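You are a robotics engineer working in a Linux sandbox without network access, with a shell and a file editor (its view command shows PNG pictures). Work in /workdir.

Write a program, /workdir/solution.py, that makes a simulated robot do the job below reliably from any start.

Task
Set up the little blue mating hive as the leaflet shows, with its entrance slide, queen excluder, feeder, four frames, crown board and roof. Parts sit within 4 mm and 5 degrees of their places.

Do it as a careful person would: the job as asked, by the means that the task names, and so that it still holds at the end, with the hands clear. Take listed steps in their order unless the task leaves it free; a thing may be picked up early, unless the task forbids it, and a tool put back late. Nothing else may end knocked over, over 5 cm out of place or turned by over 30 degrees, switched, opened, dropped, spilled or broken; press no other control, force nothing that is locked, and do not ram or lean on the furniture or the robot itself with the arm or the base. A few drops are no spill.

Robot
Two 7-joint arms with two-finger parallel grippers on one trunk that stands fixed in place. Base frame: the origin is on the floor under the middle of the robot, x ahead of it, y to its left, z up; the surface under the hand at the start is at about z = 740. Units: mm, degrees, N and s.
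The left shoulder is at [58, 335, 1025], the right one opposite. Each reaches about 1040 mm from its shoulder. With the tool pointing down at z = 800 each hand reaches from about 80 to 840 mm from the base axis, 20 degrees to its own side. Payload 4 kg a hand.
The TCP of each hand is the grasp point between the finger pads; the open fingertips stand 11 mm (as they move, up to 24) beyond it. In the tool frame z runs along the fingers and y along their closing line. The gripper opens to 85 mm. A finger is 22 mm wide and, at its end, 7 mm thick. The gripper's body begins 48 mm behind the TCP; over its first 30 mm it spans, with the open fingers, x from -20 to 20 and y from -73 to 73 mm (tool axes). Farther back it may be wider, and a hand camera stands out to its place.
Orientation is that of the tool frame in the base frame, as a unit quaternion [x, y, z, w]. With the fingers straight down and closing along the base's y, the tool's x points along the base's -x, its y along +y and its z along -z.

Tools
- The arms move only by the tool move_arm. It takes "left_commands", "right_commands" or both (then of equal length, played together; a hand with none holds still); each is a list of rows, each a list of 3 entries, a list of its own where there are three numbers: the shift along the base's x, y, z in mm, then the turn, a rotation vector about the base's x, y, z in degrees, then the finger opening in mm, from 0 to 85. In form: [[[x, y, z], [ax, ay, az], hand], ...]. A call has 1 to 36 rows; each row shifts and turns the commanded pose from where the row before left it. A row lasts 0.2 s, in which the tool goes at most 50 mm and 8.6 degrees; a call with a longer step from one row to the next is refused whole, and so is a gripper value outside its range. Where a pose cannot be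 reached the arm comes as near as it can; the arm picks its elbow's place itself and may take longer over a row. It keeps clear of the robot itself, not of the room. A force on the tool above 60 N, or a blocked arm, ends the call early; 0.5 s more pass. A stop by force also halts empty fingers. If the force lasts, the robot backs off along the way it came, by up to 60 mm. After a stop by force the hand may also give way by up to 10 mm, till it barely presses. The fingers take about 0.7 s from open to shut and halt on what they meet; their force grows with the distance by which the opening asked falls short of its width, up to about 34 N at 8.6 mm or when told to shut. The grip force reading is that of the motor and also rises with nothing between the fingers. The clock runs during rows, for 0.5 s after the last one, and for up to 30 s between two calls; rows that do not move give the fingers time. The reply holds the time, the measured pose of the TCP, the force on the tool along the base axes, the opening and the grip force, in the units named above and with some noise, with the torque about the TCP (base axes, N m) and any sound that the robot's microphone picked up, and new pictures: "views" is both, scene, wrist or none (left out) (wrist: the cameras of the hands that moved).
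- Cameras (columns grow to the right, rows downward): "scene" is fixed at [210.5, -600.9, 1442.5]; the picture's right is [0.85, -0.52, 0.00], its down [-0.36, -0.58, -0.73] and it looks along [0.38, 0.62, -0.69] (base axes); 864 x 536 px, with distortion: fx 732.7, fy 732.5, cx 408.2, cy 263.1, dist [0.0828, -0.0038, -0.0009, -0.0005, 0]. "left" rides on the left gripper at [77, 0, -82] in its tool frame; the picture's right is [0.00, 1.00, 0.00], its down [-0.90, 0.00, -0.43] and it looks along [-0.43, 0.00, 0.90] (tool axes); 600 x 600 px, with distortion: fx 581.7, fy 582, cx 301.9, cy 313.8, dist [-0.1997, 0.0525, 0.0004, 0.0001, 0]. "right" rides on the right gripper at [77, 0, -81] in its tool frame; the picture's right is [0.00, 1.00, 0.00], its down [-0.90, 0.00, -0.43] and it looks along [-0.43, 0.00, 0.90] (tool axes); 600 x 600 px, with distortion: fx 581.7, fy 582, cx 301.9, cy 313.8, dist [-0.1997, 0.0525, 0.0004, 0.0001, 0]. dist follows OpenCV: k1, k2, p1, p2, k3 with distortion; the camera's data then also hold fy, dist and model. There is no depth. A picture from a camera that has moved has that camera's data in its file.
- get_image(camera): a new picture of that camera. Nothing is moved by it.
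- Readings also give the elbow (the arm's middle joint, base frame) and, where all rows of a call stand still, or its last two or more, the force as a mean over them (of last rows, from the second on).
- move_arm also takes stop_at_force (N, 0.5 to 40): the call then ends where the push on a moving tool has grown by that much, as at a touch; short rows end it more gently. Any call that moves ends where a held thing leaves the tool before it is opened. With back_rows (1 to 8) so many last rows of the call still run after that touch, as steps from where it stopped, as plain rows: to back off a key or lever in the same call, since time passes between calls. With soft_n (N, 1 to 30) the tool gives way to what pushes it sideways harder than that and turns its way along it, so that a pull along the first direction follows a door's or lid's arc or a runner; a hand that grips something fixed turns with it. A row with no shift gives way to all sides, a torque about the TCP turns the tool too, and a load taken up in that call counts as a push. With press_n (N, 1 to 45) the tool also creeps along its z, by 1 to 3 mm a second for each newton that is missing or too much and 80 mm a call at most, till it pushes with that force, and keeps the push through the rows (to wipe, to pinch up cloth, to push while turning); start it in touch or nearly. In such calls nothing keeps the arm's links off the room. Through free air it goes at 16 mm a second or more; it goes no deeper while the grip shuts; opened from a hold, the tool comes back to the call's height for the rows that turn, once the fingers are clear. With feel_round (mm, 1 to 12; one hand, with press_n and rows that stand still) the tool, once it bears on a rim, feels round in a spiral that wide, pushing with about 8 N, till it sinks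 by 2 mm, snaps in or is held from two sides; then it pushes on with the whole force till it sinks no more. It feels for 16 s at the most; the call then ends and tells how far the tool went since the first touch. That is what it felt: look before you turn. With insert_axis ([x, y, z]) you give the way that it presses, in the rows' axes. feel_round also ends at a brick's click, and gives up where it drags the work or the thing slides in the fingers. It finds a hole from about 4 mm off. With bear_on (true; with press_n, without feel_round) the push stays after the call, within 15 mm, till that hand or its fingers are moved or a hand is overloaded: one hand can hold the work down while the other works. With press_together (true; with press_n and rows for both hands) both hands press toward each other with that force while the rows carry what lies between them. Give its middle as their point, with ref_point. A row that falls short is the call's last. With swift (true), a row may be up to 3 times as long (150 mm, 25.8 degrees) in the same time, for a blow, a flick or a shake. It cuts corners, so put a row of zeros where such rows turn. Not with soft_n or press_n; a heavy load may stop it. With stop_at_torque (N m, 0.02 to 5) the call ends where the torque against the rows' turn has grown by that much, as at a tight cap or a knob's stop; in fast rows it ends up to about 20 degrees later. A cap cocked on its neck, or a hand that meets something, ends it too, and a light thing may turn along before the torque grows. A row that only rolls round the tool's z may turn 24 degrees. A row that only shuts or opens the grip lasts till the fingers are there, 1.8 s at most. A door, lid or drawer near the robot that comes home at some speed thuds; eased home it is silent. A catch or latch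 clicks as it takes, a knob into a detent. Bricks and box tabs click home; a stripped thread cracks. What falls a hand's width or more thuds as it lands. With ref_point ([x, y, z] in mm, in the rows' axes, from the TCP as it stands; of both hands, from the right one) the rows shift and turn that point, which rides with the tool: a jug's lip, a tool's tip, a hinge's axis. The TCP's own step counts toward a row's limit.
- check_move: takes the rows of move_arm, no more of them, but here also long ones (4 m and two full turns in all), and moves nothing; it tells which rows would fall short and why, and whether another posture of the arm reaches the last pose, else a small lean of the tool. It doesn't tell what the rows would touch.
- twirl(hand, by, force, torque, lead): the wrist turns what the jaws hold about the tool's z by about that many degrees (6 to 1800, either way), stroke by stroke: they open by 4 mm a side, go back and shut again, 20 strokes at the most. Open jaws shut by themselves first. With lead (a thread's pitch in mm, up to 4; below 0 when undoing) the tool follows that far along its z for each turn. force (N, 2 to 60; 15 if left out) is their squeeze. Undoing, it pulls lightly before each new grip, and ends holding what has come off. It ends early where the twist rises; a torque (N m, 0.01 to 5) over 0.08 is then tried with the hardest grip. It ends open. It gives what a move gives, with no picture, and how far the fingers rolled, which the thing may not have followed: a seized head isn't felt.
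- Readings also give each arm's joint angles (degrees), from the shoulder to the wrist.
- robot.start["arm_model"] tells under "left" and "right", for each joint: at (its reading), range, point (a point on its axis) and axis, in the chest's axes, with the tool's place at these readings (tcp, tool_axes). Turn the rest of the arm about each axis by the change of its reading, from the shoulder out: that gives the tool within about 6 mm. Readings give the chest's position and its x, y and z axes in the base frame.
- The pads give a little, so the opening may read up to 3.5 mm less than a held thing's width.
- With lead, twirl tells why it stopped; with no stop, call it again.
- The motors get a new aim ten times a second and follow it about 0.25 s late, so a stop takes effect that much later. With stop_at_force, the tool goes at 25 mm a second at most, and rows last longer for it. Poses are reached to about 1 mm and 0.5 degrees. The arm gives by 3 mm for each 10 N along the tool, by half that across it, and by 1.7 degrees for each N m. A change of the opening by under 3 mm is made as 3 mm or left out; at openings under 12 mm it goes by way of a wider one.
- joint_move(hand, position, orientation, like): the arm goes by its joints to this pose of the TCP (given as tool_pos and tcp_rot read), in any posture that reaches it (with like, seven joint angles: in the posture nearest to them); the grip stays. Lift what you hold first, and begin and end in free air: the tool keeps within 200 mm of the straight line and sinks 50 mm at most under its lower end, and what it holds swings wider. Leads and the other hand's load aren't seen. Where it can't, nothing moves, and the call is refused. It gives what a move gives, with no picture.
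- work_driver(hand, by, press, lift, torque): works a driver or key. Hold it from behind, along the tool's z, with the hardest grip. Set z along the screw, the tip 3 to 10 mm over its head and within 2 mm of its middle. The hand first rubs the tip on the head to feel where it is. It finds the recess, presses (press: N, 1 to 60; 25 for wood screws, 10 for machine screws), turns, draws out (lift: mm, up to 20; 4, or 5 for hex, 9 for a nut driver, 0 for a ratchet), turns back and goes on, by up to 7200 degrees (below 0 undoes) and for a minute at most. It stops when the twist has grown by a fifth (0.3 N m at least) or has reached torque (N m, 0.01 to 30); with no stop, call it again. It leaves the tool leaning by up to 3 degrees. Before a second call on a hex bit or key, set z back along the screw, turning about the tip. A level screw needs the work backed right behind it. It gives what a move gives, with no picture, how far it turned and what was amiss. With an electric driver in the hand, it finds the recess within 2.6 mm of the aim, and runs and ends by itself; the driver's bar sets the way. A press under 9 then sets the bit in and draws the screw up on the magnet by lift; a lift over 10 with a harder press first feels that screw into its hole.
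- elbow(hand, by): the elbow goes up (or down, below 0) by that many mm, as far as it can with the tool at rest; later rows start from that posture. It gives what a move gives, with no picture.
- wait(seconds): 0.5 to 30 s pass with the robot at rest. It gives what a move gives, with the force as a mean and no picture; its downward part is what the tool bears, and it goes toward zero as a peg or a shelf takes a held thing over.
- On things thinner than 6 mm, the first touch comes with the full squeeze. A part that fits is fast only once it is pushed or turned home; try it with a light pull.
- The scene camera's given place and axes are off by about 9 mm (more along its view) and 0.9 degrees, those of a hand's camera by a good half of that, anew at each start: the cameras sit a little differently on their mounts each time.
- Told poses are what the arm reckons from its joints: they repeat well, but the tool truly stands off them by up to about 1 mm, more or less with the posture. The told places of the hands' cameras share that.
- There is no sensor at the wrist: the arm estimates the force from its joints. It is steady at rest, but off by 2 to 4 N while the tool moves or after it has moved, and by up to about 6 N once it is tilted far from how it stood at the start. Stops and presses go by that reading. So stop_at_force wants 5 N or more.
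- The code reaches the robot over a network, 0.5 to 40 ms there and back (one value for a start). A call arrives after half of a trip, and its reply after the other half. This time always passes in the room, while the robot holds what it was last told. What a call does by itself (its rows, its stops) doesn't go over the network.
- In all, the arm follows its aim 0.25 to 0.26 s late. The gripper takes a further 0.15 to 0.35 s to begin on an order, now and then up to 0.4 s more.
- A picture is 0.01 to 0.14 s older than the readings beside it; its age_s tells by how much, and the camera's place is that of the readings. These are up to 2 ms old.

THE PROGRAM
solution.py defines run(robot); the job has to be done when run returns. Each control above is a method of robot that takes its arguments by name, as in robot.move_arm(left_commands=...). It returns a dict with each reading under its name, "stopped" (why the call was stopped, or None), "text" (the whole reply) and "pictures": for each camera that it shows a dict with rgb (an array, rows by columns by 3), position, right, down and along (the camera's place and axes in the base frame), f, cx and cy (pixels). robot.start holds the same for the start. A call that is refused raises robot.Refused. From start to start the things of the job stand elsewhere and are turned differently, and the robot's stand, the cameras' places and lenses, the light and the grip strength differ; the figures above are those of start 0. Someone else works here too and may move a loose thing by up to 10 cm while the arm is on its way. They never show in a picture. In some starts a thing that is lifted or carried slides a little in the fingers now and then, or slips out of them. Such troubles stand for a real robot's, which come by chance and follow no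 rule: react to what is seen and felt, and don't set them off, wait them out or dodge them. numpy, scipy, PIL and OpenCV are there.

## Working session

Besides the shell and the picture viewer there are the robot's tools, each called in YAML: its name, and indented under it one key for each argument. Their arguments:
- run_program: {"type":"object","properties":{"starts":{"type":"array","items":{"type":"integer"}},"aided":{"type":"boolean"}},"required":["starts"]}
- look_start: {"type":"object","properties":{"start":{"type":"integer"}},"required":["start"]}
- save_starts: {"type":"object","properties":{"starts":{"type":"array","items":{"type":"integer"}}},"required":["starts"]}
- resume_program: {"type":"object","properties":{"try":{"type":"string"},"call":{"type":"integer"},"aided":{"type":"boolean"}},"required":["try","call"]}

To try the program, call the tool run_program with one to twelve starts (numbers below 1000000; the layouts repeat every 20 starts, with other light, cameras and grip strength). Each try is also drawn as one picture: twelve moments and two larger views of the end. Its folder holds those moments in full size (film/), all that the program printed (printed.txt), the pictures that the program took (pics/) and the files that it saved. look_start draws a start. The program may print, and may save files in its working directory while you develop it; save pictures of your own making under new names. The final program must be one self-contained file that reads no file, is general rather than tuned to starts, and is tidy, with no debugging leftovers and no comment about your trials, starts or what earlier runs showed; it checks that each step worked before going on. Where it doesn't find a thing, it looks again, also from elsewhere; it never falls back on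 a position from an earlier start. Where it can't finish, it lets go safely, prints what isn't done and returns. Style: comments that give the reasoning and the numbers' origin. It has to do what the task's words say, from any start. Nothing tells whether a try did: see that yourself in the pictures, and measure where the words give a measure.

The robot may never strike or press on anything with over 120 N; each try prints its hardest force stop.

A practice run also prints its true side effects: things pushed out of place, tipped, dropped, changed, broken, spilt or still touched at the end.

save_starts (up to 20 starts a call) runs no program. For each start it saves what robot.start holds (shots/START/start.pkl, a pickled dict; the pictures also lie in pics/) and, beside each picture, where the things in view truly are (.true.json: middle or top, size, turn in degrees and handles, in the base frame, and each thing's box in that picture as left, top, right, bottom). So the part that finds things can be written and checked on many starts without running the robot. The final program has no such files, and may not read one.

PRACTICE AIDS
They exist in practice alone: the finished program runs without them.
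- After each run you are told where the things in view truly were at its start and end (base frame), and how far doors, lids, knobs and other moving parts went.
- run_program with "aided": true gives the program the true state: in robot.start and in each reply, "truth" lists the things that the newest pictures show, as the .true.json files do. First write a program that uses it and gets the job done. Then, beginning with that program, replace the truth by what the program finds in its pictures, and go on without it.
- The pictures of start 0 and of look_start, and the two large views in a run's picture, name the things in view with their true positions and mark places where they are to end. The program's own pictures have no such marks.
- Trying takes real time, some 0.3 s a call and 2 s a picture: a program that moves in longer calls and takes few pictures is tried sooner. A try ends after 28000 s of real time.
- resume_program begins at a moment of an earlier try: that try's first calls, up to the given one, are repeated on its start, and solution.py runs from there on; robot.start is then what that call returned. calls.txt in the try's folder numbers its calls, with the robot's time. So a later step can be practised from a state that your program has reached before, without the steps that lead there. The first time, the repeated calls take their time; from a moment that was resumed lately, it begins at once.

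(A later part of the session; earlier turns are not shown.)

run_program:
  starts: [3,4]

```text
start 3: the program ran to its end; ended at 1418 s after 506 calls; force stops 0; side effects: none; picture: runs/014_start3/film.png
truly, at the start (base frame, mm): mating hive middle [526.0, 26.0, 801.0], turned 162.0 degrees; entrance slide middle [446.0, -264.0, 752.0], turned 32.0 degrees; queen excluder middle [546.0, -380.0, 796.0], turned -94.0 degrees; fondant feeder middle [396.0, -172.0, 796.0], turned 73.0 degrees; foundation frame middle [561.0, -169.0, 792.0], turned -94.0 degrees; foundation frame middle [557.0, -219.0, 792.0], turned -94.0 degrees; foundation frame middle [554.0, -269.0, 792.0], turned -94.0 degrees; foundation frame middle [551.0, -319.0, 792.0], turned -94.0 degrees; crown board middle [412.0, 330.0, 759.0], turned -83.0 degrees; hive roof middle [568.0, 348.0, 781.0], turned -83.0 degrees; mating hive parts board middle [496.0, 340.0, 744.0], turned -83.0 degrees; mating hive fittings board middle [489.0, -269.0, 758.0], turned -94.0 degrees; mating hive leaflet middle [835.0, -33.0, 873.0], turned -81.0 degrees
truly, at the end (base frame, mm): mating hive middle [394.0, -481.0, 805.0], turned -85.0 degrees; entrance slide middle [333.0, -440.0, 793.0], turned -85.0 degrees; queen excluder middle [408.0, -520.0, 803.0], turned -85.0 degrees; fondant feeder middle [412.0, -549.0, 801.0], turned -85.0 degrees; foundation frame middle [407.0, -473.0, 801.0], turned -141.0 degrees; foundation frame middle [557.0, -219.0, 792.0], turned -94.0 degrees; foundation frame middle [416.0, -238.0, 792.0], turned -95.0 degrees; foundation frame middle [551.0, -319.0, 792.0], turned -94.0 degrees; crown board middle [412.0, 330.0, 759.0],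 turned -83.0 degrees; hive roof middle [568.0, 348.0, 781.0], turned -83.0 degrees; mating hive parts board middle [496.0, 340.0, 744.0], turned -83.0 degrees; mating hive fittings board middle [489.0, -269.0, 758.0], turned -94.0 degrees
Trying again: the left arm was stopped: it fell short
Trying again: the left arm was stopped: it fell short
Trying again: the left arm was stopped: it fell short
Trying again: the left arm was stopped: it fell short
Trying again: the left arm was stopped: it fell short
Trying again: the left arm was stopped: it fell short
Trying again: the left arm was stopped: it fell short
Trying again: the left arm was stopped: it fell short
Trying again: the left arm was stopped: it fell short
Stopped: the frame could not be put in its place. Not in place: frame, frame, frame, frame, crown board, roof

start 4: the program ran to its end; ended at 1131 s after 551 calls; force stops 0; side effects: none; picture: runs/014_start4/film.png
truly, at the start (base frame, mm): mating hive middle [617.0, -17.0, 801.0], turned 172.0 degrees; entrance slide middle [494.0, -433.0, 752.0], turned -92.0 degrees; queen excluder middle [611.0, -403.0, 796.0], turned -88.0 degrees; fondant feeder middle [492.0, -227.0, 796.0], turned 177.0 degrees; foundation frame middle [603.0, -192.0, 792.0], turned -88.0 degrees; foundation frame middle [605.0, -242.0, 792.0], turned -88.0 degrees; foundation frame middle [607.0, -291.0, 792.0], turned -88.0 degrees; foundation frame middle [609.0, -341.0, 792.0], turned -88.0 degrees; crown board middle [460.0, 275.0, 759.0], turned -90.0 degrees; hive roof middle [617.0, 275.0, 781.0], turned -90.0 degrees; mating hive fittings board middle [542.0, -299.0, 758.0], turned -88.0 degrees; mating hive parts board middle [545.0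, 275.0, 744.0], turned -90.0 degrees
truly, at the end (base frame, mm): mating hive middle [459.0, -1.0, 801.0], turned -90.0 degrees; entrance slide middle [401.0, 44.0, 787.0], turned -90.0 degrees; queen excluder middle [469.0, -42.0, 800.0], turned -90.0 degrees; fondant feeder middle [469.0, -73.0, 800.0], turned 90.0 degrees; foundation frame middle [470.0, 74.0, 806.0], turned 90.0 degrees; foundation frame middle [470.0, 44.0, 806.0], turned -90.0 degrees; crown board middle [460.0, 275.0, 759.0], turned -90.0 degrees; hive roof middle [617.0, 275.0, 781.0], turned -90.0 degrees; mating hive fittings board middle [542.0, -299.0, 758.0], turned -88.0 degrees; mating hive parts board middle [545.0, 275.0, 744.0], turned -90.0 degrees
Trying again: the right arm was stopped: stopped in row 5 (right hand): the held thing left the tool; the comm
Trying again: the left arm was stopped: stopped in row 5 (left hand): the held thing left the tool; the comman
Trying again: the grip on the frame failed: stopped in row 4 (right hand): the force on the tool changed by as
Trying again: the grip on the frame failed: it fell short
Trying again: the grip on the frame failed: stopped in row 4 (right hand): the force on the tool changed by as
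Trying again: the grip on the frame failed: stopped in row 4 (right hand): the force on the tool changed by as
Trying again: the grip on the frame failed: stopped in row 4 (right hand): the force on the tool changed by as
Trying again: the grip on the frame failed: stopped in row 4 (right hand): the force on the tool changed by as
Trying again: the grip on the frame failed: stopped in row 4 (right hand): the force on the tool changed by as
Trying again: the grip on the frame failed: stopped in row 4 (right hand): the force on the tool changed by as
Trying again: the grip on the frame failed: stopped in row 4 (right hand): the force on the tool changed by as
Trying again: the grip on the frame failed: it fell short
Stopped: the frame could not be put in its place. Not in place: frame, frame, crown board, roof
```

```bash
cd /workdir; ls; ls src dev runs | head -100; wc -l src/*.py; cat runs/014_start3/log.txt | head -150
```

```text
__pycache__
dev
pics
runs
shots
solution.py
src
start0
tmp
dev:
__pycache__
build.sh
g0.py
g1.py
g2.py
g3.py
g4.py
harness.py
harness_end.py
m_survey.py
off.py
sh.py
sheet.py
t1.py
t10.py
t11.py
t12.py
t13.py
t14.py
t15.py
t16.py
t17.py
t18.py
t19.py
t2.py
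t20.py
t21.py
t3.py
t4.py
t5.py
t6.py
t7.py
t8.py
t9.py
xlib.py

runs:
002_start1
003_start6
004_start6
005_start6
006_start6
007_start6
008_start6
009_start0
009_start1
009_start10
009_start13
009_start16
009_start17
009_start2
009_start7
009_start8
010_start0
011_start3
012_start3
013_start3
014_start3
014_start4

src:
a_base.py
b_shapes.py
c_view.py
d_arm.py
e_bench.py
f_job.py
  125 src/a_base.py
  253 src/b_shapes.py
  353 src/c_view.py
  186 src/d_arm.py
  237 src/e_bench.py
  494 src/f_job.py
 1648 total
[3 14s] swing_to right True 0.0cpu
[5 15s]     OK  hive (526.2 21.0 736.5 y161.7 l0.5) 0.91/0.98  v0 spot
[11 31s]     OK  hive (521.8 16.3 739.9 y161.6 l0.1) 0.94/0.84 moved [ 2.7  5.8 -0.1] [ 0.  -0.1 -0.1] v3 g
[11 31s] calibrated right [ 1.   1.3 -3.5] [-0.6  0.1  0.1] 3.0cpu
[18 55s]     OK  hive (523.4 16.1 740.0 y162.4 l0.1) 0.95/0.87 moved [-1.6 -0.3  0. ] [ 0.  -0.1  0.7] v6 g
[18 55s] calibrated left [ 0.6 -3.4  2.9] [-0.1 -0.3 -0. ] 2.2cpu
[20 62s] swing_to left True 0.0cpu
[23 65s]     OK  fittings board (487.5 -267.2 739.5 y-93.7 l0.2) 0.95/0.99  v7 spot
[29 79s]     OK  frame (560.1 -168.3 746.8 y-93.8 l0.2) 0.88/0.90 moved [ 1.6  1.  -1.2] [-0.2  0.1 -0.1] v10 survey
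[29 79s]     OK  frame (556.6 -218.2 747.2 y-93.9 l0.2) 0.84/0.99 moved [ 1.6  0.7 -0.8] [-0.2  0.1 -0.2] v10 survey
[29 79s]     OK  frame (553.6 -268.0 747.2 y-93.9 l0.2) 0.96/0.99 moved [ 1.5  0.9 -0.8] [-0.1  0.2 -0.2] v10 survey
[29 79s]     OK  frame (550.2 -318.5 747.1 y-93.9 l0.2) 0.96/1.00 moved [ 2.2  0.8 -0.9] [-0.1 -0.2 -0.2] v10 survey
[29 79s]     OK  queen excluder (545.9 -377.8 747.9 y-94.0 l1.6) 0.97/0.51 moved [ 1.6  0.4 -0.1] [-0.   1.6 -0.3] v10 survey
[29 79s]     OK  feeder (395.4 -171.7 748.3 y72.7 l0.0) 0.97/0.74  v10 spot
[29 79s]     OK  entrance slide (425.9 -233.0 749.7 y32.4 l69.8) 0.97/0.82  v10 spot
[35 102s]     OK  entrance slide (425.6 -232.8 748.9 y32.2 l70.0) 0.93/0.91 moved [-0.2 -0.6 -0.6] [ 0.1 -0.  -0.6] v13 confirm
[39 109s]     OK  roof (568.1 349.9 745.5 y97.4 l0.1) 0.99/0.96  v15 spot
[39 109s]     OK  crown board (412.2 329.7 747.9 y97.4 l0.2) 0.99/1.00  v15 spot
[39 109s]     OK  parts board (495.8 340.5 738.7 y-82.5 l0.1) 0.92/0.97  v15 spot
[39 109s] carrying right grip[15] w12 at [  0.   50.  105.7] z[0.0, 0.0, -1.0] to (470.0 16.7 740.0 y-90.0 l0.0) at 760.0 n23 0.3cpu
[41 123s]     OK  hive (521.6 17.6 739.8 y161.6 l0.1) 0.85/0.98 moved [ 2.1 -0.9 -0.2] [-0.   0.1 -0.8] v16 last_look
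[49 132s] shut_on hive opening 12.0 F[-2.3 -2.1 -1.6] 0.0cpu
[62 165s]     OK  hive (471.3 18.8 740.3 y-89.7 l0.1) 0.95/0.66 moved [-0.2  2.2  0.3] [ 0.1 -0.1  0.7] v19 confirm
[62 165s] meeting (623.1 33.4 839.3 y-166.6 l14.3) grip[8] w16 at [  0.  -25.6  73.8] z[0.0, 0.57, -0.82] 0.2cpu
[62 165s] choose_grip entrance slide right grip[258] w40 at [ 0.  12.3 36.5] z[0.0, -0.94, -0.34] lean 0 1.3cpu
[65 172s]     OK  entrance slide (425.7 -232.1 749.4 y32.2 l69.9) 0.91/0.93 moved [ 0.5  0.7 -0.3] [-0.  -0.2  0.5] v20 last_look
[71 180s] shut_on entrance slide opening 39.9 F[-1.8 -0.1 -1.3] 0.0cpu
[72 181s] meeting (623.1 33.4 839.3 y-166.6 l14.3) grip[8] w16 at [  0.  -25.6  73.8] z[0.0, 0.57, -0.82] 0.2cpu
[77 200s] swing_to left True 0.0cpu
[80 201s]     OK  entrance slide (622.2 34.1 840.1 y-166.6 l14.3) 0.90/0.97 moved [ 0.8 -0.8  0.6] [ 0.3 -0.5  0.2] v22 <genexpr>
[88 210s] shut_on entrance slide opening 16.0 F[ 0.6  0.2 -0.9] 0.0cpu
[88 210s] let_go entrance slide over seat 88.1 F [ 0.6 -0.6 -3.5]
[93 226s] swing_to right True 0.0cpu
[98 240s]     OK  hive (469.5 16.9 740.8 y-90.4 l0.3) 0.88/0.51 moved [ 1.9 -1.8  0.8] [ 0.1 -0.2 -0.6] v24 see_hive
[98 240s]     OK  entrance slide (399.2 62.2 865.6 y-90.6 l0.5) 0.85/0.93 moved [ 0.8 -1.4 -0.3] [-0.6  0.1 -0.6] v24 <genexpr>
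[106 249s]     OK  hive (469.2 17.3 740.2 y-90.4 l0.1) 0.86/0.46 moved [-0.4 -0.3  0.2] [-0.  -0.1 -0.1] v26 see_hive
[106 249s]     OK  entrance slide (407.1 62.2 802.6 y-90.3 l0.5) 0.85/0.93 moved [-0.1  0.2 -0.1] [ 0.5 -0.   0.3] v26 <genexpr>
[115 261s] let_go entrance slide over seat -0.3 F [-0.7  0.9  0.1]
[120 264s]     OK  hive (468.2 17.3 740.1 y-90.4 l0.2) 0.91/0.55 moved [ 0.1 -1.   0.1] [-0.1 -0.2  0.1] v28 see_hive
[120 264s]     OK  entrance slide (411.3 62.1 752.2 y-90.8 l1.2) 0.87/0.97 moved [ 0.3 -0.1  0.5] [ 0.8  0.  -0.1] v28 check_seat
[120 264s] check_seat entrance slide SEATED=True [(array([0.7, 0.9, 0.2]), array([ 1.2, -0.1, -0.4]))] 2.9cpu
[120 264s] choose_grip queen excluder right grip[7] w3 at [  0.    0.  104.6] z[0.0, 0.0, -1.0] lean 2 0.0cpu
[122 273s]     OK  queen excluder (546.4 -377.0 747.9 y-93.8 l1.5) 0.95/0.61 moved [-0.8  0.4  0. ] [ 0.  -0.1  0.2] v29 last_look
[130 281s] shut_on queen excluder opening 2.7 F[-1.3  1.3 -1.2] 0.0cpu
[136 302s]     OK  hive (469.1 18.4 739.9 y-90.0 l0.6) 0.88/0.70 moved [-1.1  0.9 -0.1] [-0.4 -0.4  0.4] v31 see_hive
[136 302s]     OK  queen excluder (466.9 -25.2 865.3 y-89.8 l0.3) 0.94/0.14 moved [ 1.5 -0.6  0. ] [0.1 0.  0.5] v31 <genexpr>
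[141 306s]     OK  hive (468.8 18.3 740.0 y-90.0 l0.6) 0.92/0.61 moved [ 0.  -0.2  0. ] [-0.4 -0.4 -0. ] v33 see_hive
[141 306s]     OK  queen excluder (469.0 -21.8 863.2 y-90.3 l0.3) 0.95/0.17 moved [-0.3  0.4 -0.2] [ 0.   0.1 -0.1] v33 <genexpr>
[150 318s] let_go queen excluder over seat -0.4 F [-0.7 -0.2  3.6]
[155 321s]     OK  hive (468.8 19.2 740.6 y-89.9 l0.3) 0.88/0.74 moved [-0.9 -0.1  0.6] [-0.3 -0.1  0.1] v35 see_hive
[155 321s]     OK  queen excluder (468.5 -21.5 752.1 y-90.1 l0.2) 0.93/0.54 moved [-0.7  0.   0.5] [ 0.3 -0.  -0.2] v35 check_seat
[155 321s] check_seat queen excluder SEATED=True [(array([ 0.4, -0.3,  0.1]), array([ 0.1, -0.1, -0.2]))] 1.8cpu
[155 321s] choose_grip feeder right grip[22] w10 at [ 0.   0.  99.2] z[0.0, 0.0, -1.0] lean 0 0.1cpu
[157 327s]     OK  feeder (395.7 -170.8 748.3 y72.8 l0.2) 0.84/0.64 moved [ 0.9  0.  -0. ] [-0.  -0.1  0. ] v36 last_look
[165 336s] shut_on feeder opening 10.1 F[ 0.2  1.1 -0.9] 0.0cpu
[170 345s]     OK  hive (469.3 19.3 740.6 y-89.9 l0.4) 0.94/0.53 moved [-0.1  0.5  0.6] [-0.4 -0.1  0. ] v38 see_hive
[170 345s]     OK  feeder (469.7 -52.5 865.6 y-89.2 l0.7) 0.83/0.79 moved [ 1.2 -0.1 -0.7] [0.2 0.2 0.5] v38 <genexpr>
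[179 360s] let_go feeder over seat -1.4 F [-0.4 -1.2 -4.8]
[184 364s]     OK  hive (468.7 19.3 740.0 y-89.9 l0.4) 0.93/0.46 moved [ 0.  -0.6 -0. ] [-0.4 -0.  -0. ] v40 see_hive
[184 364s]     OK  feeder (468.9 -51.1 751.8 y-89.9 l0.4) 0.88/0.56 moved [-0.6 -0.3  1.2] [-0.5 -0.1 -0. ] v40 check_seat
[184 364s] check_seat feeder SEATED=True [(array([-0.8,  0.1, -0.2]), array([-0.4, -0.1,  0. ]))] 1.9cpu
[184 364s] choose_grip frame right grip[15] w16 at [  0.    0.  104.3] z[0.0, 0.0, -1.0] lean 0 0.1cpu
[186 370s]     OK  frame (559.5 -168.1 746.8 y-93.8 l0.2) 0.94/0.98 moved [-0.2 -0.6 -0. ] [ 0. -0.  0.] v41 last_look
[194 378s] shut_on frame opening 16.0 F[-1.8  0.6 -2.3] 0.0cpu
[199 386s]     OK  hive (469.1 19.3 739.4 y-90.4 l0.4) 0.91/0.53 moved [-0.   0.4 -0.6] [-0.3  0.1 -0.5] v43 see_hive
[199 386s]     OK  frame (469.4 95.6 866.3 y-89.6 l0.3) 0.90/0.95 moved [0.3 0.7 1.1] [ 0.1 -0.2  0.1] v43 <genexpr>
[208 400s] let_go frame over seat 1.1 F [-3.  -2.1  2.9]
[210 403s] SHORT right [-1.   2.5 -5.5] [34.8, 47.3, -21.8, 68.2, 16.1, 66.4, -56.5] (array([ 45.8,  45.1,   0. ,  67.7,  -0.3,  66.8, -46. ]), np.float64(49.7459803347617)) ['fit', 'set_in', '_letgo', 'let_go']
[213 404s]     no  hive (458.9 -3.6 739.5 y-89.6 l0.4) 0.41/0.56 moved [ 23.  -10.   -0.5] [-0.4  0.2  0.8] v45 see_hive
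[220 432s]     no  hive (461.5 33.7 752.2 y-99.4 l17.7) 0.09/0.00 moved [-14.3  -7.7  12.2] [-10.   14.6  -7.6] v48 find
[223 450s] TEXT heard: thud, thud
[226 456s]     no  hive (487.1 6.8 746.4 y-91.4 l11.4) 0.09/0.00 moved [12.4 18.1  6.4] [ 9.8 -5.8 -0.5] v51 find
[232 480s]     no  hive (470.0 23.3 758.5 y-97.5 l20.4) 0.08/0.01 moved [-4.   0.9 18.5] [20.   4.4 -8. ] v54 find
[238 504s]     no  hive (473.4 25.8 762.3 y-94.1 l17.9) 0.04/0.01 moved [-6.5  4.3 22.3] [-0.1 17.9 -3.6] v57 find
[245 530s]     no  hive (451.8 30.4 748.5 y-92.4 l15.0) 0.01/0.01 moved [-10.9 -17.4   8.5] [  0.5 -15.   -1.9] v60 find
[247 545s] swing_to left True 0.0cpu
[253 556s]     no  hive (456.0 12.8 745.8 y-80.6 l10.4) 0.00/0.10 moved [  6.6 -13.1   5.8] [ 2.3 10.1  9.5] v63 find
[259 580s]     no  hive (453.6 -0.2 752.5 y-105.2 l4.4) 0.59/0.02 moved [ 19.6 -15.4  12.5] [  1.   -4.3 -14.7] v66 find
[265 605s]     no  hive (480.4 6.9 749.8 y-97.8 l4.3) 0.00/0.50 moved [12.4 11.4  9.8] [ 2.2 -3.7 -7.3] v69 find
[271 631s]     no  hive (479.9 15.3 740.6 y-97.8 l4.3) 0.00/0.50 moved [ 3.9 10.9  0.6] [ 2.2 -3.7 -7.3] v72 find
[271 631s]     OK  hive (403.7 -477.3 743.5 y94.7 l2.2) 0.82/0.66 moved [497.  -61.9   3.5] [  -3.3   -0.4 -174.9] v72 spot
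[277 660s]     OK  hive (404.3 -476.1 744.4 y94.6 l2.8) 0.89/0.51 moved [ 1.1 -0.7  0.9] [-0.3 -0.6 -0. ] v75 confirm
[283 676s]     no  frame (457.6 121.7 773.1 y-79.5 l7.5) 0.06/0.00 moved [-26.4 -12.6  10.8] [-6.6  3.5 11. ] v78 find
[289 720s]     no  frame (452.8 138.0 773.9 y-81.9 l15.4) 0.14/0.00 moved [-42.8 -17.5  11.6] [-2.5 14.9  8.5] v81 find
[289 720s]     no  frame (575.7 -179.7 748.3 y86.9 l0.1) 0.61/0.41 moved [274.5 106.7 -12.6] [ -0.4   0.2 177.1] v81 spot
[289 720s]     no  frame (286.4 144.2 831.9 y-179.6 l176.0) 0.60/0.90 moved [ -48.5 -183.8   69.9] [-126.2  124.6    4.5] v81 spot
[289 720s]     no  frame (606.4 -215.3 815.2 y-101.2 l98.0) 0.75/0.95 moved [309.7 137.7  54.3] [ 96.1 -19.3   3.4] v81 spot
[289 720s]     no  frame (607.0 -201.0 803.5 y-91.4 l97.2) 0.72/0.98 moved [295.5 138.2  42.6] [ 96.2 -16.1  16.4] v81 spot
[289 720s]     no  frame (615.3 -205.8 797.6 y-100.8 l85.9) 0.66/0.82 moved [300.2 146.5  36.7] [ 81.1 -28.5  10.9] v81 spot
[291 754s] swing_to left True 0.0cpu
[297 764s]     no  frame (484.8 81.6 786.9 y-101.0 l13.9) 0.01/0.00 moved [13.4 14.8 24.8] [ 13.4   3.2 -11.2] v84 find
[303 808s]     no  frame (446.3 118.3 773.2 y-87.2 l8.3) 0.00/0.50 moved [-23.  -23.9  11. ] [-3.5  7.3  3.3] v87 find
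[303 808s]     no  frame (564.7 -210.9 747.8 y88.2 l0.0) 0.62/0.94 moved [305.8  95.8 -13. ] [ -0.5   0.2 178.5] v87 spot
[303 808s]     no  frame (610.3 -234.8 797.0 y-114.2 l90.5) 0.74/0.94 moved [329.2 141.6  36.2] [ 80.1 -42.2   6.4] v87 spot
[303 808s]     no  frame (609.4 -237.3 794.4 y66.3 l90.2) 0.73/0.94 moved [331.8 140.7  33.7] [  57.2  109.4 -122.5] v87 spot
[303 808s]     no  frame (562.8 -209.0 750.7 y-102.2 l1.8) 0.73/0.89 moved [303.9  93.9 -10.1] [ -0.6   1.4 -11.9] v87 spot
[303 808s]     no  frame (563.6 -206.5 759.0 y78.6 l3.2) 0.71/0.92 moved [301.4  94.7  -1.8] [ -5.    1.4 168.7] v87 spot
[303 808s]     no  frame (540.3 -175.8 801.0 y-132.0 l95.7) 0.63/0.83 moved [270.5  71.4  40.1] [-92.8  30.9 -36. ] v87 spot
[303 808s]     no  frame (559.5 -225.9 748.2 y81.3 l10.3) 0.86/0.97 moved [320.8  90.7 -12.5] [-15.6   3.2 170.7] v87 spot
[303 808s]     no  frame (566.2 -200.2 835.4 y-97.9 l159.4) 0.72/0.92 moved [294.7  97.4  74.5] [173.1 -12.2  31.6] v87 spot
[303 808s]     no  frame (612.1 -230.8 800.3 y-113.7 l90.4) 0.71/0.94 moved [325.3 143.4  39.5] [ 80.1 -42.1   7.1] v87 spot
[303 808s]     no  frame (564.4 -199.4 758.4 y-119.9 l7.3) 0.64/0.83 moved [294.3  95.5  -2.5] [ -7.3  -1.6 -29.8] v87 spot
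[303 808s]     no  frame (574.5 -189.6 846.4 y69.0 l169.1) 0.62/0.83 moved [284.  105.7  85.5] [ 30.5 166.3  -4.2] v87 spot
[309 852s]     no  frame (450.2 103.1 782.6 y-80.5 l14.2) 0.00/0.06 moved [ -7.9 -19.9  20.5] [14.1  0.3  9.9] v90 find
[309 852s]     no  frame (442.9 222.3 750.0 y0.0 l89.9) 0.65/0.92 moved [-126.9  -27.7  -12.8] [  5.2 -90.1   7. ] v90 spot
[309 852s]     no  frame (444.0 222.8 750.7 y146.8 l88.9) 0.65/0.86 moved [-127.4  -26.7  -12. ] [ 121.9    6.2 -123.6] v90 spot
[309 852s]     OK  frame (399.3 254.5 748.7 y-23.4 l89.2) 0.72/0.52 moved [-158.9  -71.5  -14.1] [-75.   64.2  75. ] v90 spot
[315 895s]     no  frame (387.5 257.6 753.3 y80.7 l88.5) 0.35/0.96 moved [ -4.8   4.6 -11.2] [-0.  -0.7  5.4] v93 confirm
[321 917s]     no  frame (399.3 254.5 748.7 y-23.4 l89.2) 0.00/0.50 moved [ 0. -0.  0.] [0. 0. 0.] v96 find
[321 917s]     OK  frame (552.6 -269.1 748.0 y85.9 l0.0) 0.85/0.99 moved [   6.6 -539.5   80.7] [-59.6 -74.2  61.1] v96 spot
[327 943s]     OK  frame (553.4 -263.8 748.4 y86.3 l2.4) 0.82/0.97 moved [ 5.3 -0.4  0.4] [ 0.1 -2.4  0.4] v99 confirm
[327 943s] check_seat frame SEATED=False [(array([ 275.5, -165.8,  -27.2]), array([-0.2,  0.4, -8.3]))] 569.4cpu
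[327 943s] choose_grip None 0.7cpu
[327 943s] choose_grip frame right grip[14] w16 at [  0.    0.  104.3] z[0.0, 0.0, -1.0] lean 2 0.0cpu
[329 953s]     OK  frame (553.2 -264.6 748.4 y86.1 l2.4) 0.85/0.96 moved [-0.8  0.2 -0. ] [ 0.  -0.  -0.2] v100 last_look
[337 962s] shut_on frame opening 16.0 F[ 0.1  0.4 -1.3] 0.0cpu
[339 968s] SHORT left [ 30.8 211.4 -49.9] [44.6, 38.8, -44.7, 69.3, 38.0, 78.2, 114.9] (array([ 76.2,  50.5,   0. ,  30.4,  11.1,  76.6, 153.4]), np.float64(12.375077331471353)) ['watch', 'take_viewpoint', 'go', 'travel']
[340 969s] swing_to left False 0.0cpu
[341 974s] swing_to left True 0.0cpu
[343 986s] SHORT left [  3.2 209.  -20.8] [81.6, 31.6, 22.0, 67.1, -3.0, 76.4, 140.6] (array([ 76.2,  50.5,   0. ,  30.4,  11.1,  76.6, 153.4]), np.float64(12.375077331471353)) ['watch', 'take_viewpoint', 'go', 'travel']
[343 986s] PRINT Trying again: the left arm was stopped: it fell short
[345 993s] SHORT left [-70.5 184.1 -35.6] [67.6, 33.6, -2.3, 62.6, 8.8, 72.9, 105.4] (array([66.3, 47.5,  0. , 38.6,  0. , 58.8, -0. ]), np.float64(20.62449609820689)) ['look', 'take_viewpoint', 'go', 'travel']
[346 994s] swing_to left False 0.0cpu
[347 998s] swing_to left True 0.0cpu
[348 1007s] SHORT left [ -3.7 116.1 -25.4] [39.2, 49.1, -62.8, 56.2, 52.7, 72.3, -23.5] (array([66.3, 47.5,  0. , 38.6,  0. , 58.8, -0. ]), np.float64(20.62449609820689)) ['look', 'take_viewpoint', 'go', 'travel']
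[348 1007s] PRINT Trying again: the left arm was stopped: it fell short
[350 1008s] swing_to left False 0.0cpu
[351 1012s] swing_to left True 0.0cpu
[352 1021s] SHORT left [ -3.7 115.7 -25.2] [38.8, 50.1, -65.3, 55.8, 54.9, 73.6, -24.2] (array([66.3, 47.5,  0. , 38.6,  0. , 58.8, -0. ]), np.float64(20.62449609820689)) ['look', 'take_viewpoint', 'go', 'travel']
[352 1021s] PRINT Trying again: the left arm was stopped: it fell short
[354 1025s] swing_to left True 0.0cpu
[359 1032s] STOP right stopped in row 5 (right hand): the force on the tool changed by as much as was asked; the commanded pose now lies on the row's line, as far along as t [-0.7 -1.  -1.5] ['put_down', 'feel_to', '_move']
[359 1032s] let_go frame over seat -12.4 F [-0.7 -1.  -1.5]
[368 1050s]     OK  frame (413.6 -239.2 746.4 y85.8 l0.4) 0.95/0.99 moved [-3.4 -0.2 -2.1] [ 0.1  2.7 -0.1] v103 find
[374 1064s]     OK  frame (413.2 -238.8 747.0 y85.7 l0.1) 0.97/0.99 moved [0.4 0.5 0.6] [ 0.1 -0.3 -0. ] v106 confirm
[374 1064s] check_seat frame SEATED=False [(array([311.7, -28. , -30. ]), array([ 0.1,  2.8, -8.9]))] 0.5cpu
[374 1064s] choose_grip frame right grip[14] w16 at [  0.    0.  104.3] z[0.0, 0.0, -1.0] lean 0 0.0cpu
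[376 1069s] swing_to right True 0.0cpu
[378 1070s]     OK  frame (412.7 -238.1 747.1 y85.9 l0.2) 0.94/0.98 moved [0.7 0.5 0.1] [0.  0.  0.1] v107 last_look
[386 1077s] shut_on frame opening 16.0 F[-1.4 -0.8 -1.4] 0.0cpu
[389 1088s] SHORT left [  2.4 191.5 -19.7] [48.8, 39.1, -46.1, 63.1, 38.3, 83.9, 116.3] (array([ 76.2,  50.5,   0. ,  30.4,  11.1,  76.6, 153.4]), np.float64(12.375077331471353)) ['watch', 'take_viewpoint', 'go', 'travel']
[390 1088s] swing_to left False 0.0cpu
[391 1094s] swing_to left True 0.0cpu
[393 1103s] SHORT left [  2.9 193.3 -20.2] [48.4, 39.1, -46.4, 63.3, 38.1, 83.9, 116.4] (array([ 76.2,  50.5,   0. ,  30.4,  11.1,  76.6, 153.4]), np.float64(12.375077331471353)) ['watch', 'take_viewpoint', 'go', 'travel']
[393 1103s] PRINT Trying again: the left arm was stopped: it fell short
[403 1142s] SHORT left [-132.3   81.3    1.8] [56.5, 30.7, -9.0, 104.4, -92.7, 42.5, 50.8] (array([ 77.5,  49. ,   0. ,  38.7,   9. ,  71.2, 106.6]), np.float64(20.70819441010846)) ['look', 'take_viewpoint', 'go', 'travel']
[404 1142s] swing_to left False 0.0cpu
[405 1148s] swing_to left True 0.0cpu
[407 1160s] SHORT left [  6.1 114.9 -10.9] [93.8, 42.5, 44.0, 59.0, -23.5, 74.6, 117.6] (array([ 77.5,  49. ,   0. ,  38.7,   9. ,  71.2, 106.6]), np.float64(20.70819441010846)) ['look', 'take_viewpoint', 'go', 'travel']
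[407 1160s] PRINT Trying again: the left arm was stopped: it fell short
```

```bash
cd /workdir; cat src/a_base.py src/b_shapes.py
```

```text
"""Set up the blue mating hive: slide, excluder, feeder, four frames, crown board, roof.

Units are mm, degrees and N. A pose is a 4 x 4 matrix, in the base frame unless said otherwise.
"""
import collections
import functools
import itertools

import cv2
import numpy as np
from numpy.linalg import inv, norm
from scipy.spatial import ConvexHull
from scipy.spatial.transform import Rotation

TABLE = 740.0           # height of the table top, from the robot's data sheet
BOARD = TABLE + 8.0     # the two boards that carry the parts are 8 mm thick
X, Y, Z = np.eye(3)


class Trouble(Exception):
    """A step did not work; the caller may look again and retry."""


# ---------------------------------------------------------------- geometry

def unit(v):
    return np.asarray(v, float) / norm(v)


def make_pose(rotation=np.eye(3), place=(0, 0, 0)):
    pose = np.eye(4)
    pose[:3, :3], pose[:3, 3] = rotation, place
    return pose


def shift(*step):
    return make_pose(place=np.ravel(step))


def turn(axis, angle):
    return make_pose(Rotation.from_rotvec(unit(axis) * angle, degrees=True).as_matrix())


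def flat(x, y, z, yaw):
    return shift(x, y, z) @ turn(Z, yaw)


def nudge(six):
    """The pose change given by a shift and a rotation vector."""
    return make_pose(cv2.Rodrigues(np.radians(np.asarray(six[3:], float)))[0], six[:3])


def lifted(pose, height):
    return shift(0, 0, height) @ pose


def backed(tool, distance):
    """The tool drawn back along its fingers."""
    return tool @ shift(0, 0, -distance)


def rotation_vector(pose):
    return Rotation.from_matrix(pose[:3, :3]).as_rotvec(degrees=True)


def apply(pose, points):
    return np.asarray(points, float) @ pose[:3, :3].T + pose[:3, 3]


def gap(a, b):
    """Distance and angle between two poses."""
    return norm(a[:3, 3] - b[:3, 3]), norm(rotation_vector(inv(a) @ b))


def between(a, b, part):
    """The pose that lies this part of the way from a to b."""
    step = nudge(np.r_[0, 0, 0, part * rotation_vector(inv(a) @ b)])
    return make_pose((a @ step)[:3, :3], a[:3, 3] + part * (b[:3, 3] - a[:3, 3]))


def yaw_of(pose):
    return np.degrees(np.arctan2(pose[1, 0], pose[0, 0]))


def lean_of(pose):
    return np.degrees(np.arccos(np.clip(pose[2, 2], -1, 1)))


def wrap(angle):
    return (angle + 180) % 360 - 180


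def tool_pose(place, along, camera_side):
    """The tool at a place, with its fingers pointing along and its camera toward camera_side."""
    z = unit(along)
    y = unit(np.cross(z, camera_side))
    return make_pose(np.column_stack([np.cross(y, z), y, z]), place)


def all_round(count):
    """So many directions, spread evenly over the sphere."""
    z = np.linspace(-1, 1, 2 * count + 1)[1::2]
    angle = np.pi * (3 - 5 ** 0.5) * np.arange(count)
    return np.c_[np.sqrt(1 - z * z) * np.cos(angle), np.sqrt(1 - z * z) * np.sin(angle), z]


def box_distance(points, boxes):
    """Signed distance of each point from the nearest box; boxes is (n, 3 axes, low and high)."""
    x, y, z = (np.maximum(boxes[:, i, :1] - points[:, i], points[:, i] - boxes[:, i, 1:]) for i in range(3))
    outside = np.sqrt(np.maximum(x, 0) ** 2 + np.maximum(y, 0) ** 2 + np.maximum(z, 0) ** 2)
    return (outside + np.minimum(np.maximum(np.maximum(x, y), z), 0)).min(0)


def hidden(eye, points, boxes, skin=0.4):
    """Which points are hidden from the eye. The boxes shrink by skin, so their own edges show."""
    ray = np.moveaxis(points - eye, -1, 0)
    ray = np.ascontiguousarray(1 / np.where(np.abs(ray) < 1e-6, 1e-6, ray))
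    blocked = np.zeros(ray.shape[1:], bool)
    for box in boxes:
        enter, leave = 0, 1
        for (low, high), start, slope in zip(box, np.moveaxis(eye, -1, 0), ray):
            a, b = (low + skin - start) * slope, (high - skin - start) * slope
            enter, leave = np.maximum(enter, np.minimum(a, b)), np.minimum(leave, np.maximum(a, b))
        blocked |= enter < leave
    return blocked


# ---------------------------------------------------------------- the things

def wire(boxes, spacing):
    """Points along the twelve edges of each box."""
    points = []
    for box, axis in itertools.product(boxes, range(3)):
        spans = list(box)
        spans[axis] = np.linspace(*box[axis], 2 + int(np.ptp(box[axis]) / spacing))
        points += itertools.product(*spans)
    return np.unique(points, axis=0)


class Shape:
    """A rigid thing: boxes (x0, x1, y0, y1, z0, z1, colour) and the edges that show well.

    The origin is under the middle of the thing as it stands in the hive. A search for it starts
    from the mark, a point that shows within halo pixels of the given paint from most sides.
    All sizes were measured by fitting these models to calibrated pictures.
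    """

    def __init__(self, name, boxes, edges, mark, paint, halo=3, spacing=8.0):
        self.name, self.mark, self.paint, self.halo = name, np.array(mark, float), paint, halo
        self.boxes = np.array([box[:6] for box in boxes], float).reshape(-1, 3, 2)
        self.corners, self.wire = wire(self.boxes, np.inf), wire(self.boxes, spacing / 2)
        self.middle = (self.corners.min(0) + self.corners.max(0)) / 2
        points, ways = [], []
        for a, b in np.array(edges, float):
            count = max(2, int(norm(b - a) / 3))
            points += list(np.linspace(a, b, count + 2)[1:-1])
            ways += [unit(b - a)] * count
        self.edge_points, self.edge_ways = np.array(points), np.array(ways)
        skin, colours = [], []
        for box, (*_, colour) in zip(self.boxes, boxes):
            cells = [np.linspace(lo, hi, 2 * int(np.ceil((hi - lo) / spacing)) + 1)[1::2]
                     for lo, hi in box]
            for axis, side in itertools.product(range(3), range(2)):
                face = list(itertools.product(*cells[:axis], [box[axis, side]], *cells[axis + 1:]))
                outside = np.array(face) + np.eye(3)[axis] * (side - 0.5)
                face = np.array(face)[box_distance(outside, self.boxes) > 0]
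                skin += list(face)
                colours += [colour] * len(face)
        self.skin, self.colours = np.array(skin), np.array(colours)

    def resting(self, down, level):
        """A pose on a level surface in which this direction of the shape points down."""
        pose = inv(tool_pose((0, 0, 0), -np.asarray(down), (1, 0.01, 0.02)))
        return shift(0, 0, level - apply(pose, self.corners)[:, 2].min()) @ pose

    def stable_sides(self):
        """The outward directions of the sides on which the shape can lie."""
        hull, centre, sides = ConvexHull(self.corners), self.skin.mean(0), []
        for *down, depth in hull.equations:
            foot = centre - (np.dot(down, centre) + depth) * np.array(down)
            if (hull.equations @ np.r_[foot, 1]).max() < 1e-3 and all(
                    np.dot(down, other) < 0.99 for other in sides):
                sides.append(np.array(down))
        return sides


def ring(a, b, z, corner=0.0):
    """The sides of the level rectangle +-a by +-b, without its rounded corners."""
    return ([((corner - a, s * b, z), (a - corner, s * b, z)) for s in (-1, 1)]
            + [((s * a, corner - b, z), (s * a, b - corner, z)) for s in (-1, 1)])


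def posts(a, b, low, high):
    return [((s * a, t * b, low), (s * a, t * b, high)) for s in (-1, 1) for t in (-1, 1)]


def chain(*points):
    return list(zip(points, points[1:]))


def circle(x, radius, z, sides):
    angles = np.linspace(0, 2 * np.pi, sides + 1)
    return chain(*[(x + radius * np.cos(a), radius * np.sin(a), z) for a in angles])


def moved(edges, step):
    return list(np.array(edges, float) + step)


# Hive: x runs toward the feeder's end. The entrance, with its landing board and the two rails
# for the slide, is in the wall at -y.
RIM = 112.0
HIVE_OUTSIDE = [
    (-108, 108, -56, -55, 0, RIM - 1, 'blue'), (-108, 108, 55, 56, 0, RIM - 1, 'blue'),
    (-108, -107, -56, 56, 0, RIM - 1, 'blue'), (107, 108, -56, 56, 0, RIM - 1, 'blue'),
    (-80, -10, -78, -56, 0, 12, 'yellow'),
    (-70.9, -60, -62.3, -56, 12, 52.7, ''), (-30.3, -19.4, -62.3, -56, 12, 52.7, '')]
HIVE_OUTLINE = (ring(108, 56, RIM) + posts(108, 56, 10, RIM)
                + chain((-80, -56, 12), (-80, -78, 12), (-10, -78, 12), (-10, -56, 12))
                + [((x, -62.3, 18), (x, -62.3, 50)) for x in (-70.9, -60, -30.3, -19.4)]
                + [((x, -62.3, 52.7), (x + 6, -62.3, 52.7)) for x in (-66, -30.3)])
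HIVE = Shape('hive', HIVE_OUTSIDE + [
    (-108, 108, -55.9, -44, 0, RIM, 'wood'), (-108, 108, 44, 55.9, 0, RIM, 'wood'),
    (-107.9, -96, -55, 55, 0, RIM, 'wood'), (96, 107.9, -55, 55, 0, RIM, 'wood'),
    (-96, 96, -44, 44, 0, 12, 'wood')],
    HIVE_OUTLINE + [((x, -44, RIM), (x, 44, RIM)) for x in (-96, 96)]
    + [((48, y, RIM), (96, y, RIM)) for y in (-44, 44)]
    + [((x, y, 20), (x, y, 105)) for x in (34.3, 46.3) for y in (-39, 39)],
    (0, 0, 60), 'wood', spacing=16)

CROWN_EDGES = (ring(108, 56, 6) + circle(0, 11, 22, 12)
               + circle(-101, 3.8, 6, 6) + circle(101, 3.8, 6, 6))
CROWN = Shape('crown board', [(-108, 108, -56, 56, 0, 6, 'wood'), (-10, 10, -10, 10, 6, 23, 'wood')],
              CROWN_EDGES + ring(108, 56, 0), (0, 0, 6), 'wood', spacing=16)
COVERED_HIVE = Shape('hive', HIVE_OUTSIDE + [
    (-107, 107, -55, 55, 0, RIM, ''), (-108, 108, -56, 56, RIM, RIM + 6, 'wood'),
    (-10, 10, -10, 10, RIM + 6, RIM + 23, 'wood')],
    HIVE_OUTLINE + moved(CROWN_EDGES, (0, 0, RIM)), (0, 0, RIM + 6), 'wood', spacing=16)

# Slide: a thin plate with clipped lower corners; the red tab points to -y.
SLIDE = Shape('entrance slide', [
    (-20, 20, -1.1, 1.1, 0, 70, 'grey'), (-7.8, 7.8, -20.7, -1.1, 55.4, 69.3, 'red')],
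    [edge for y in (-1.1, 1.1) for edge in
     chain((-20, y, 3), (-20, y, 70), (20, y, 70), (20, y, 3)) + [((-17, y, 0), (17, y, 0))]]
    + moved(ring(7.8, 9.8, 55.4, 2) + ring(7.8, 9.8, 69.3, 2), (0, -10.9, 0))
    + [((x, -20.7, 57), (x, -20.7, 68)) for x in (-7.8, 7.8)],
    (0, -11, 62.5), 'red', halo=25, spacing=6)

EXCLUDER = Shape('queen excluder', [(-1.5, 1.5, -43, 43, 0, 97, 'yellow')],
                 ring(1.5, 43, 97) + ring(1.5, 43, 0) + posts(1.5, 43, 0, 97),
                 (0, 0, 93), 'yellow', halo=7)

# Feeder: a slightly tapered tub with a 10 mm bar across its mouth.
FEEDER = Shape('feeder', [
    (-22.8, -21, -38, 38, 50, 96, 'green'), (21, 22.8, -38, 38, 50, 96, 'green'),
    (-19, 19, -42, -40, 50, 96, 'green'), (-19, 19, 40, 42, 50, 96, 'green'),
    (-21, 21, -5, 5, 66, 95.5, 'green'), (-20.8, 20.8, -40.1, 40.1, 0, 50, 'green')],
    ring(23.1, 42.3, 96, 5) + ring(20.7, 39.7, 96, 5) + ring(20.8, 40.1, 1, 5)
    + [((-19, y, 95.5), (19, y, 95.5)) for y in (-5, 5)], (0, 0, 93), 'green', halo=7)

FRAME = Shape('frame', [
    (-8, 8, -50, 50, 80, 89, 'wood'), (-6, 6, -38, -31, 0, 80, 'wood'),
    (-6, 6, 31, 38, 0, 80, 'wood'), (-6, 6, -31, 31, 0, 6, 'wood'),
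    (-1, 1, -31, 31, 6, 80, 'wood')],
    ring(8, 50, 89, 1) + ring(8, 50, 80, 1) + posts(6, 38, 2, 78) + ring(6, 38, 0, 1),
    (0, 0, 85), 'wood')

ROOF = Shape('roof', [
    (-122, 122, -70, 70, 43, 46, 'grey'), (-118, 118, -66, 66, 0, 43, 'blue'),
    (-40, 40, -10, 10, 46, 66, 'wood')],
    ring(122, 70, 45.5) + ring(118, 66, 0) + posts(118, 66, 1, 42) + ring(39.5, 9.6, 66, 2),
    (0, 0, 60), 'wood', spacing=16)

# The boards lie with their x along the row of frames. The fittings board carries the slide's
# stand and the racks of the four frames and the excluder.
RACKS = [shift(x, 65, 8) for x in (-105, -55, -5, 45, 105)]
PARTS_BOARD = Shape('parts board', [(-140, 140, -145, 145, 0, 8, 'any')],
                    ring(140, 145, 8), (0, 0, 8), 'any', spacing=40)
FITTINGS_BOARD = Shape('fittings board', [
    (-140, 140, -145, 145, 0, 8, 'any'), (45, 95, -83, -67, 8, 36, '')]
    + [(rack[0, 3] - 12, rack[0, 3] + 12, 38, 92, 8, 28, '') for rack in RACKS],
    ring(140, 145, 8) + moved(ring(24.7, 7.8, 36), (70, -75, 0)), (0, 0, 8), 'any', spacing=20)


# ---------------------------------------------------------------- the hand and its grips

def fingertip(opening):
    """How far the fingertips stand beyond the TCP; they swing forward as they shut."""
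    return float(np.interp(opening, (0, 15, 30, 45, 60, 72, 85),
                           (23.5, 23.8, 23.2, 21.5, 18.7, 15.5, 11)))


class Hand:
    """The hand's shape in its tool frame: body, camera and wrist, pads and finger links."""

    def __init__(self, opening):
        half, tip = opening / 2, fingertip(opening)
        body = np.reshape([(-20, 20, -45, 45, -80, -48), (-40, 40, -45, 45, -150, -80),
                           (40, 100, -25, 25, -125, -68), (-48, 100, -48, 48, -230, -150),
                           (-48, 48, -48, 48, -350, -230)], (-1, 3, 2))
        # The outer link runs from behind the pad to a knuckle that stands out even when shut.
        knuckle = np.interp(opening, (0, 85), (-58, -80))
        link = np.linspace((half + 31, tip - 45), (63 + opening / 8, knuckle), 4)
        pieces = [(11, half, half + 7, tip - 38, tip), (11, half + 7, half + 12, tip - 36, tip - 8),
                  (14, half + 1, half + 18, tip - 48, tip - 35), (20, half * 0.6, half + 12, -80, tip - 43),
                  (14, half, link[-1, 0], knuckle - 16, knuckle)]
        pieces += [(14, half, max(a[0], b[0]), b[1], a[1]) for a, b in zip(link, link[1:])]
        self.fingers = np.array([((-x, x), sorted((side * near, side * far)), (low, high))
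                                 for side in (-1, 1) for x, near, far, low, high in pieces])
        self.boxes = np.r_[body, self.fingers]
        self.corners = wire(self.boxes, np.inf)
        self.wire = np.r_[wire(body, 25), wire(self.fingers, 6)]


hand_shape = functools.lru_cache()(Hand)


def clearance(shape, pose, others):
    """The least distance of a shape from the (shape, pose) others; below 0 where they overlap."""
    least = np.inf
    for other, other_pose in others:
        for a, b, a_in_b in ((shape, other, inv(other_pose) @ pose),
                             (other, shape, inv(pose) @ other_pose)):
            points = apply(a_in_b, a.wire)
            near = ((points > b.corners.min(0) - 50) & (points < b.corners.max(0) + 50)).all(1)
            if near.any():
                least = min(least, box_distance(points[near], b.boxes).min())
    return least


# The tool's pose in the thing's frame, the width that it pinches, the opening with which it
# comes near, and a cost that ranks the grips.
Grip = collections.namedtuple('Grip', 'tool width opening cost')


def pinches(spot, closing, toward, width, opening, depths, swing, cost=0.0):
    """Grips whose fingertips go one of the depths past a spot.

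    The fingers point toward it, or up to swing degrees off that about their closing line; the
    camera may be on either side. Straight and deep is best.
    """
    grips = []
    for angle, depth, side in itertools.product(range(-swing, swing + 1, 10), depths, (-1, 1)):
        along = turn(closing, angle)[:3, :3] @ unit(toward)
        tool = tool_pose(spot + along * (depth - fingertip(width)), along, side * np.cross(closing, along))
        grips.append(Grip(tool, width, opening, cost + abs(angle) / 2 + 2 * (max(depths) - depth)))
    return grips


def joined(lists):
    return list(itertools.chain(*lists))


# First the grip that each part is made for, then grips for a part that lies in some other way.
GRIPS = {
    HIVE: joined(pinches((0, y, RIM), Y, -Z, 12, 40, (30,), 20) for y in (-50, 50)),
    SLIDE: pinches((0, -16, 60), X, (0, 0.57, -0.82), 16, 32, (7, 12), 20)
    + pinches((0, -11, 62), X, (0, 0.97, -0.26), 16, 32, (0, 3, 6), 20, 15)
    + joined(pinches((0, 0, z), X, -Y, 40, 50, (3, 6, 9), 60, abs(z - 32) / 2)
             for z in (14, 22, 32, 44, 54, 64))
    + joined(pinches((0, 0, z), (1, skew, 0), (skew, -1, 0), 40, 48, (7, 10), 40, 15 + z / 4)
             for z in (36, 46, 58) for skew in (-0.17, 0.17))
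    + joined(pinches((20 * s, 0, z), Y, -s * X, 2.2, 20, (13, 20), 40, abs(z - 24) / 2)
             for s in (-1, 1) for z in (12, 24, 36)),
    EXCLUDER: pinches((0, 0, 97), X, -Z, 3, 26, (16,), 30)
    + joined(pinches(EXCLUDER.middle - reach * way, X, way, 3, 20, (10, 18), 40, 30)
             for way, reach in ((Y, 43), (-Y, 43), (Z, 48.5))),
    FEEDER: pinches((0, 0, 95.5), Y, -Z, 10, 32, (12, 20), 50)
    + joined(pinches(FEEDER.middle - reach * way, X, way, 44, 66, (28,), 20, 30)
             for way, reach in ((Y, 42), (-Y, 42), (Z, 48))),
    FRAME: pinches((0, 0, 89), X, -Z, 16, 38, (6.5, 8.5), 30)
    + joined(pinches((0, 0, z), Y, way, 76, 85, (2, 5), 30, 30) for way in (X, -X) for z in (20, 42))
    + joined(pinches(FRAME.middle - reach * way, X, way, 12, 32, (12,), 30, 30)
             for way, reach in ((Y, 38), (-Y, 38), (Z, 44.5))),
    CROWN: pinches((0, 0, 23), X, -Z, 22, 50, (11, 14), 20)
    + pinches((0, 0, 23), Y, -Z, 22, 50, (11, 14), 20, 15)
    + joined(pinches((0, 56 * s, 3), Z, -s * Y, 6, 26, (20,), 30, 30) for s in (-1, 1)),
    ROOF: pinches((0, 0, 66), Y, -Z, 20, 50, (13, 17), 20)}
```

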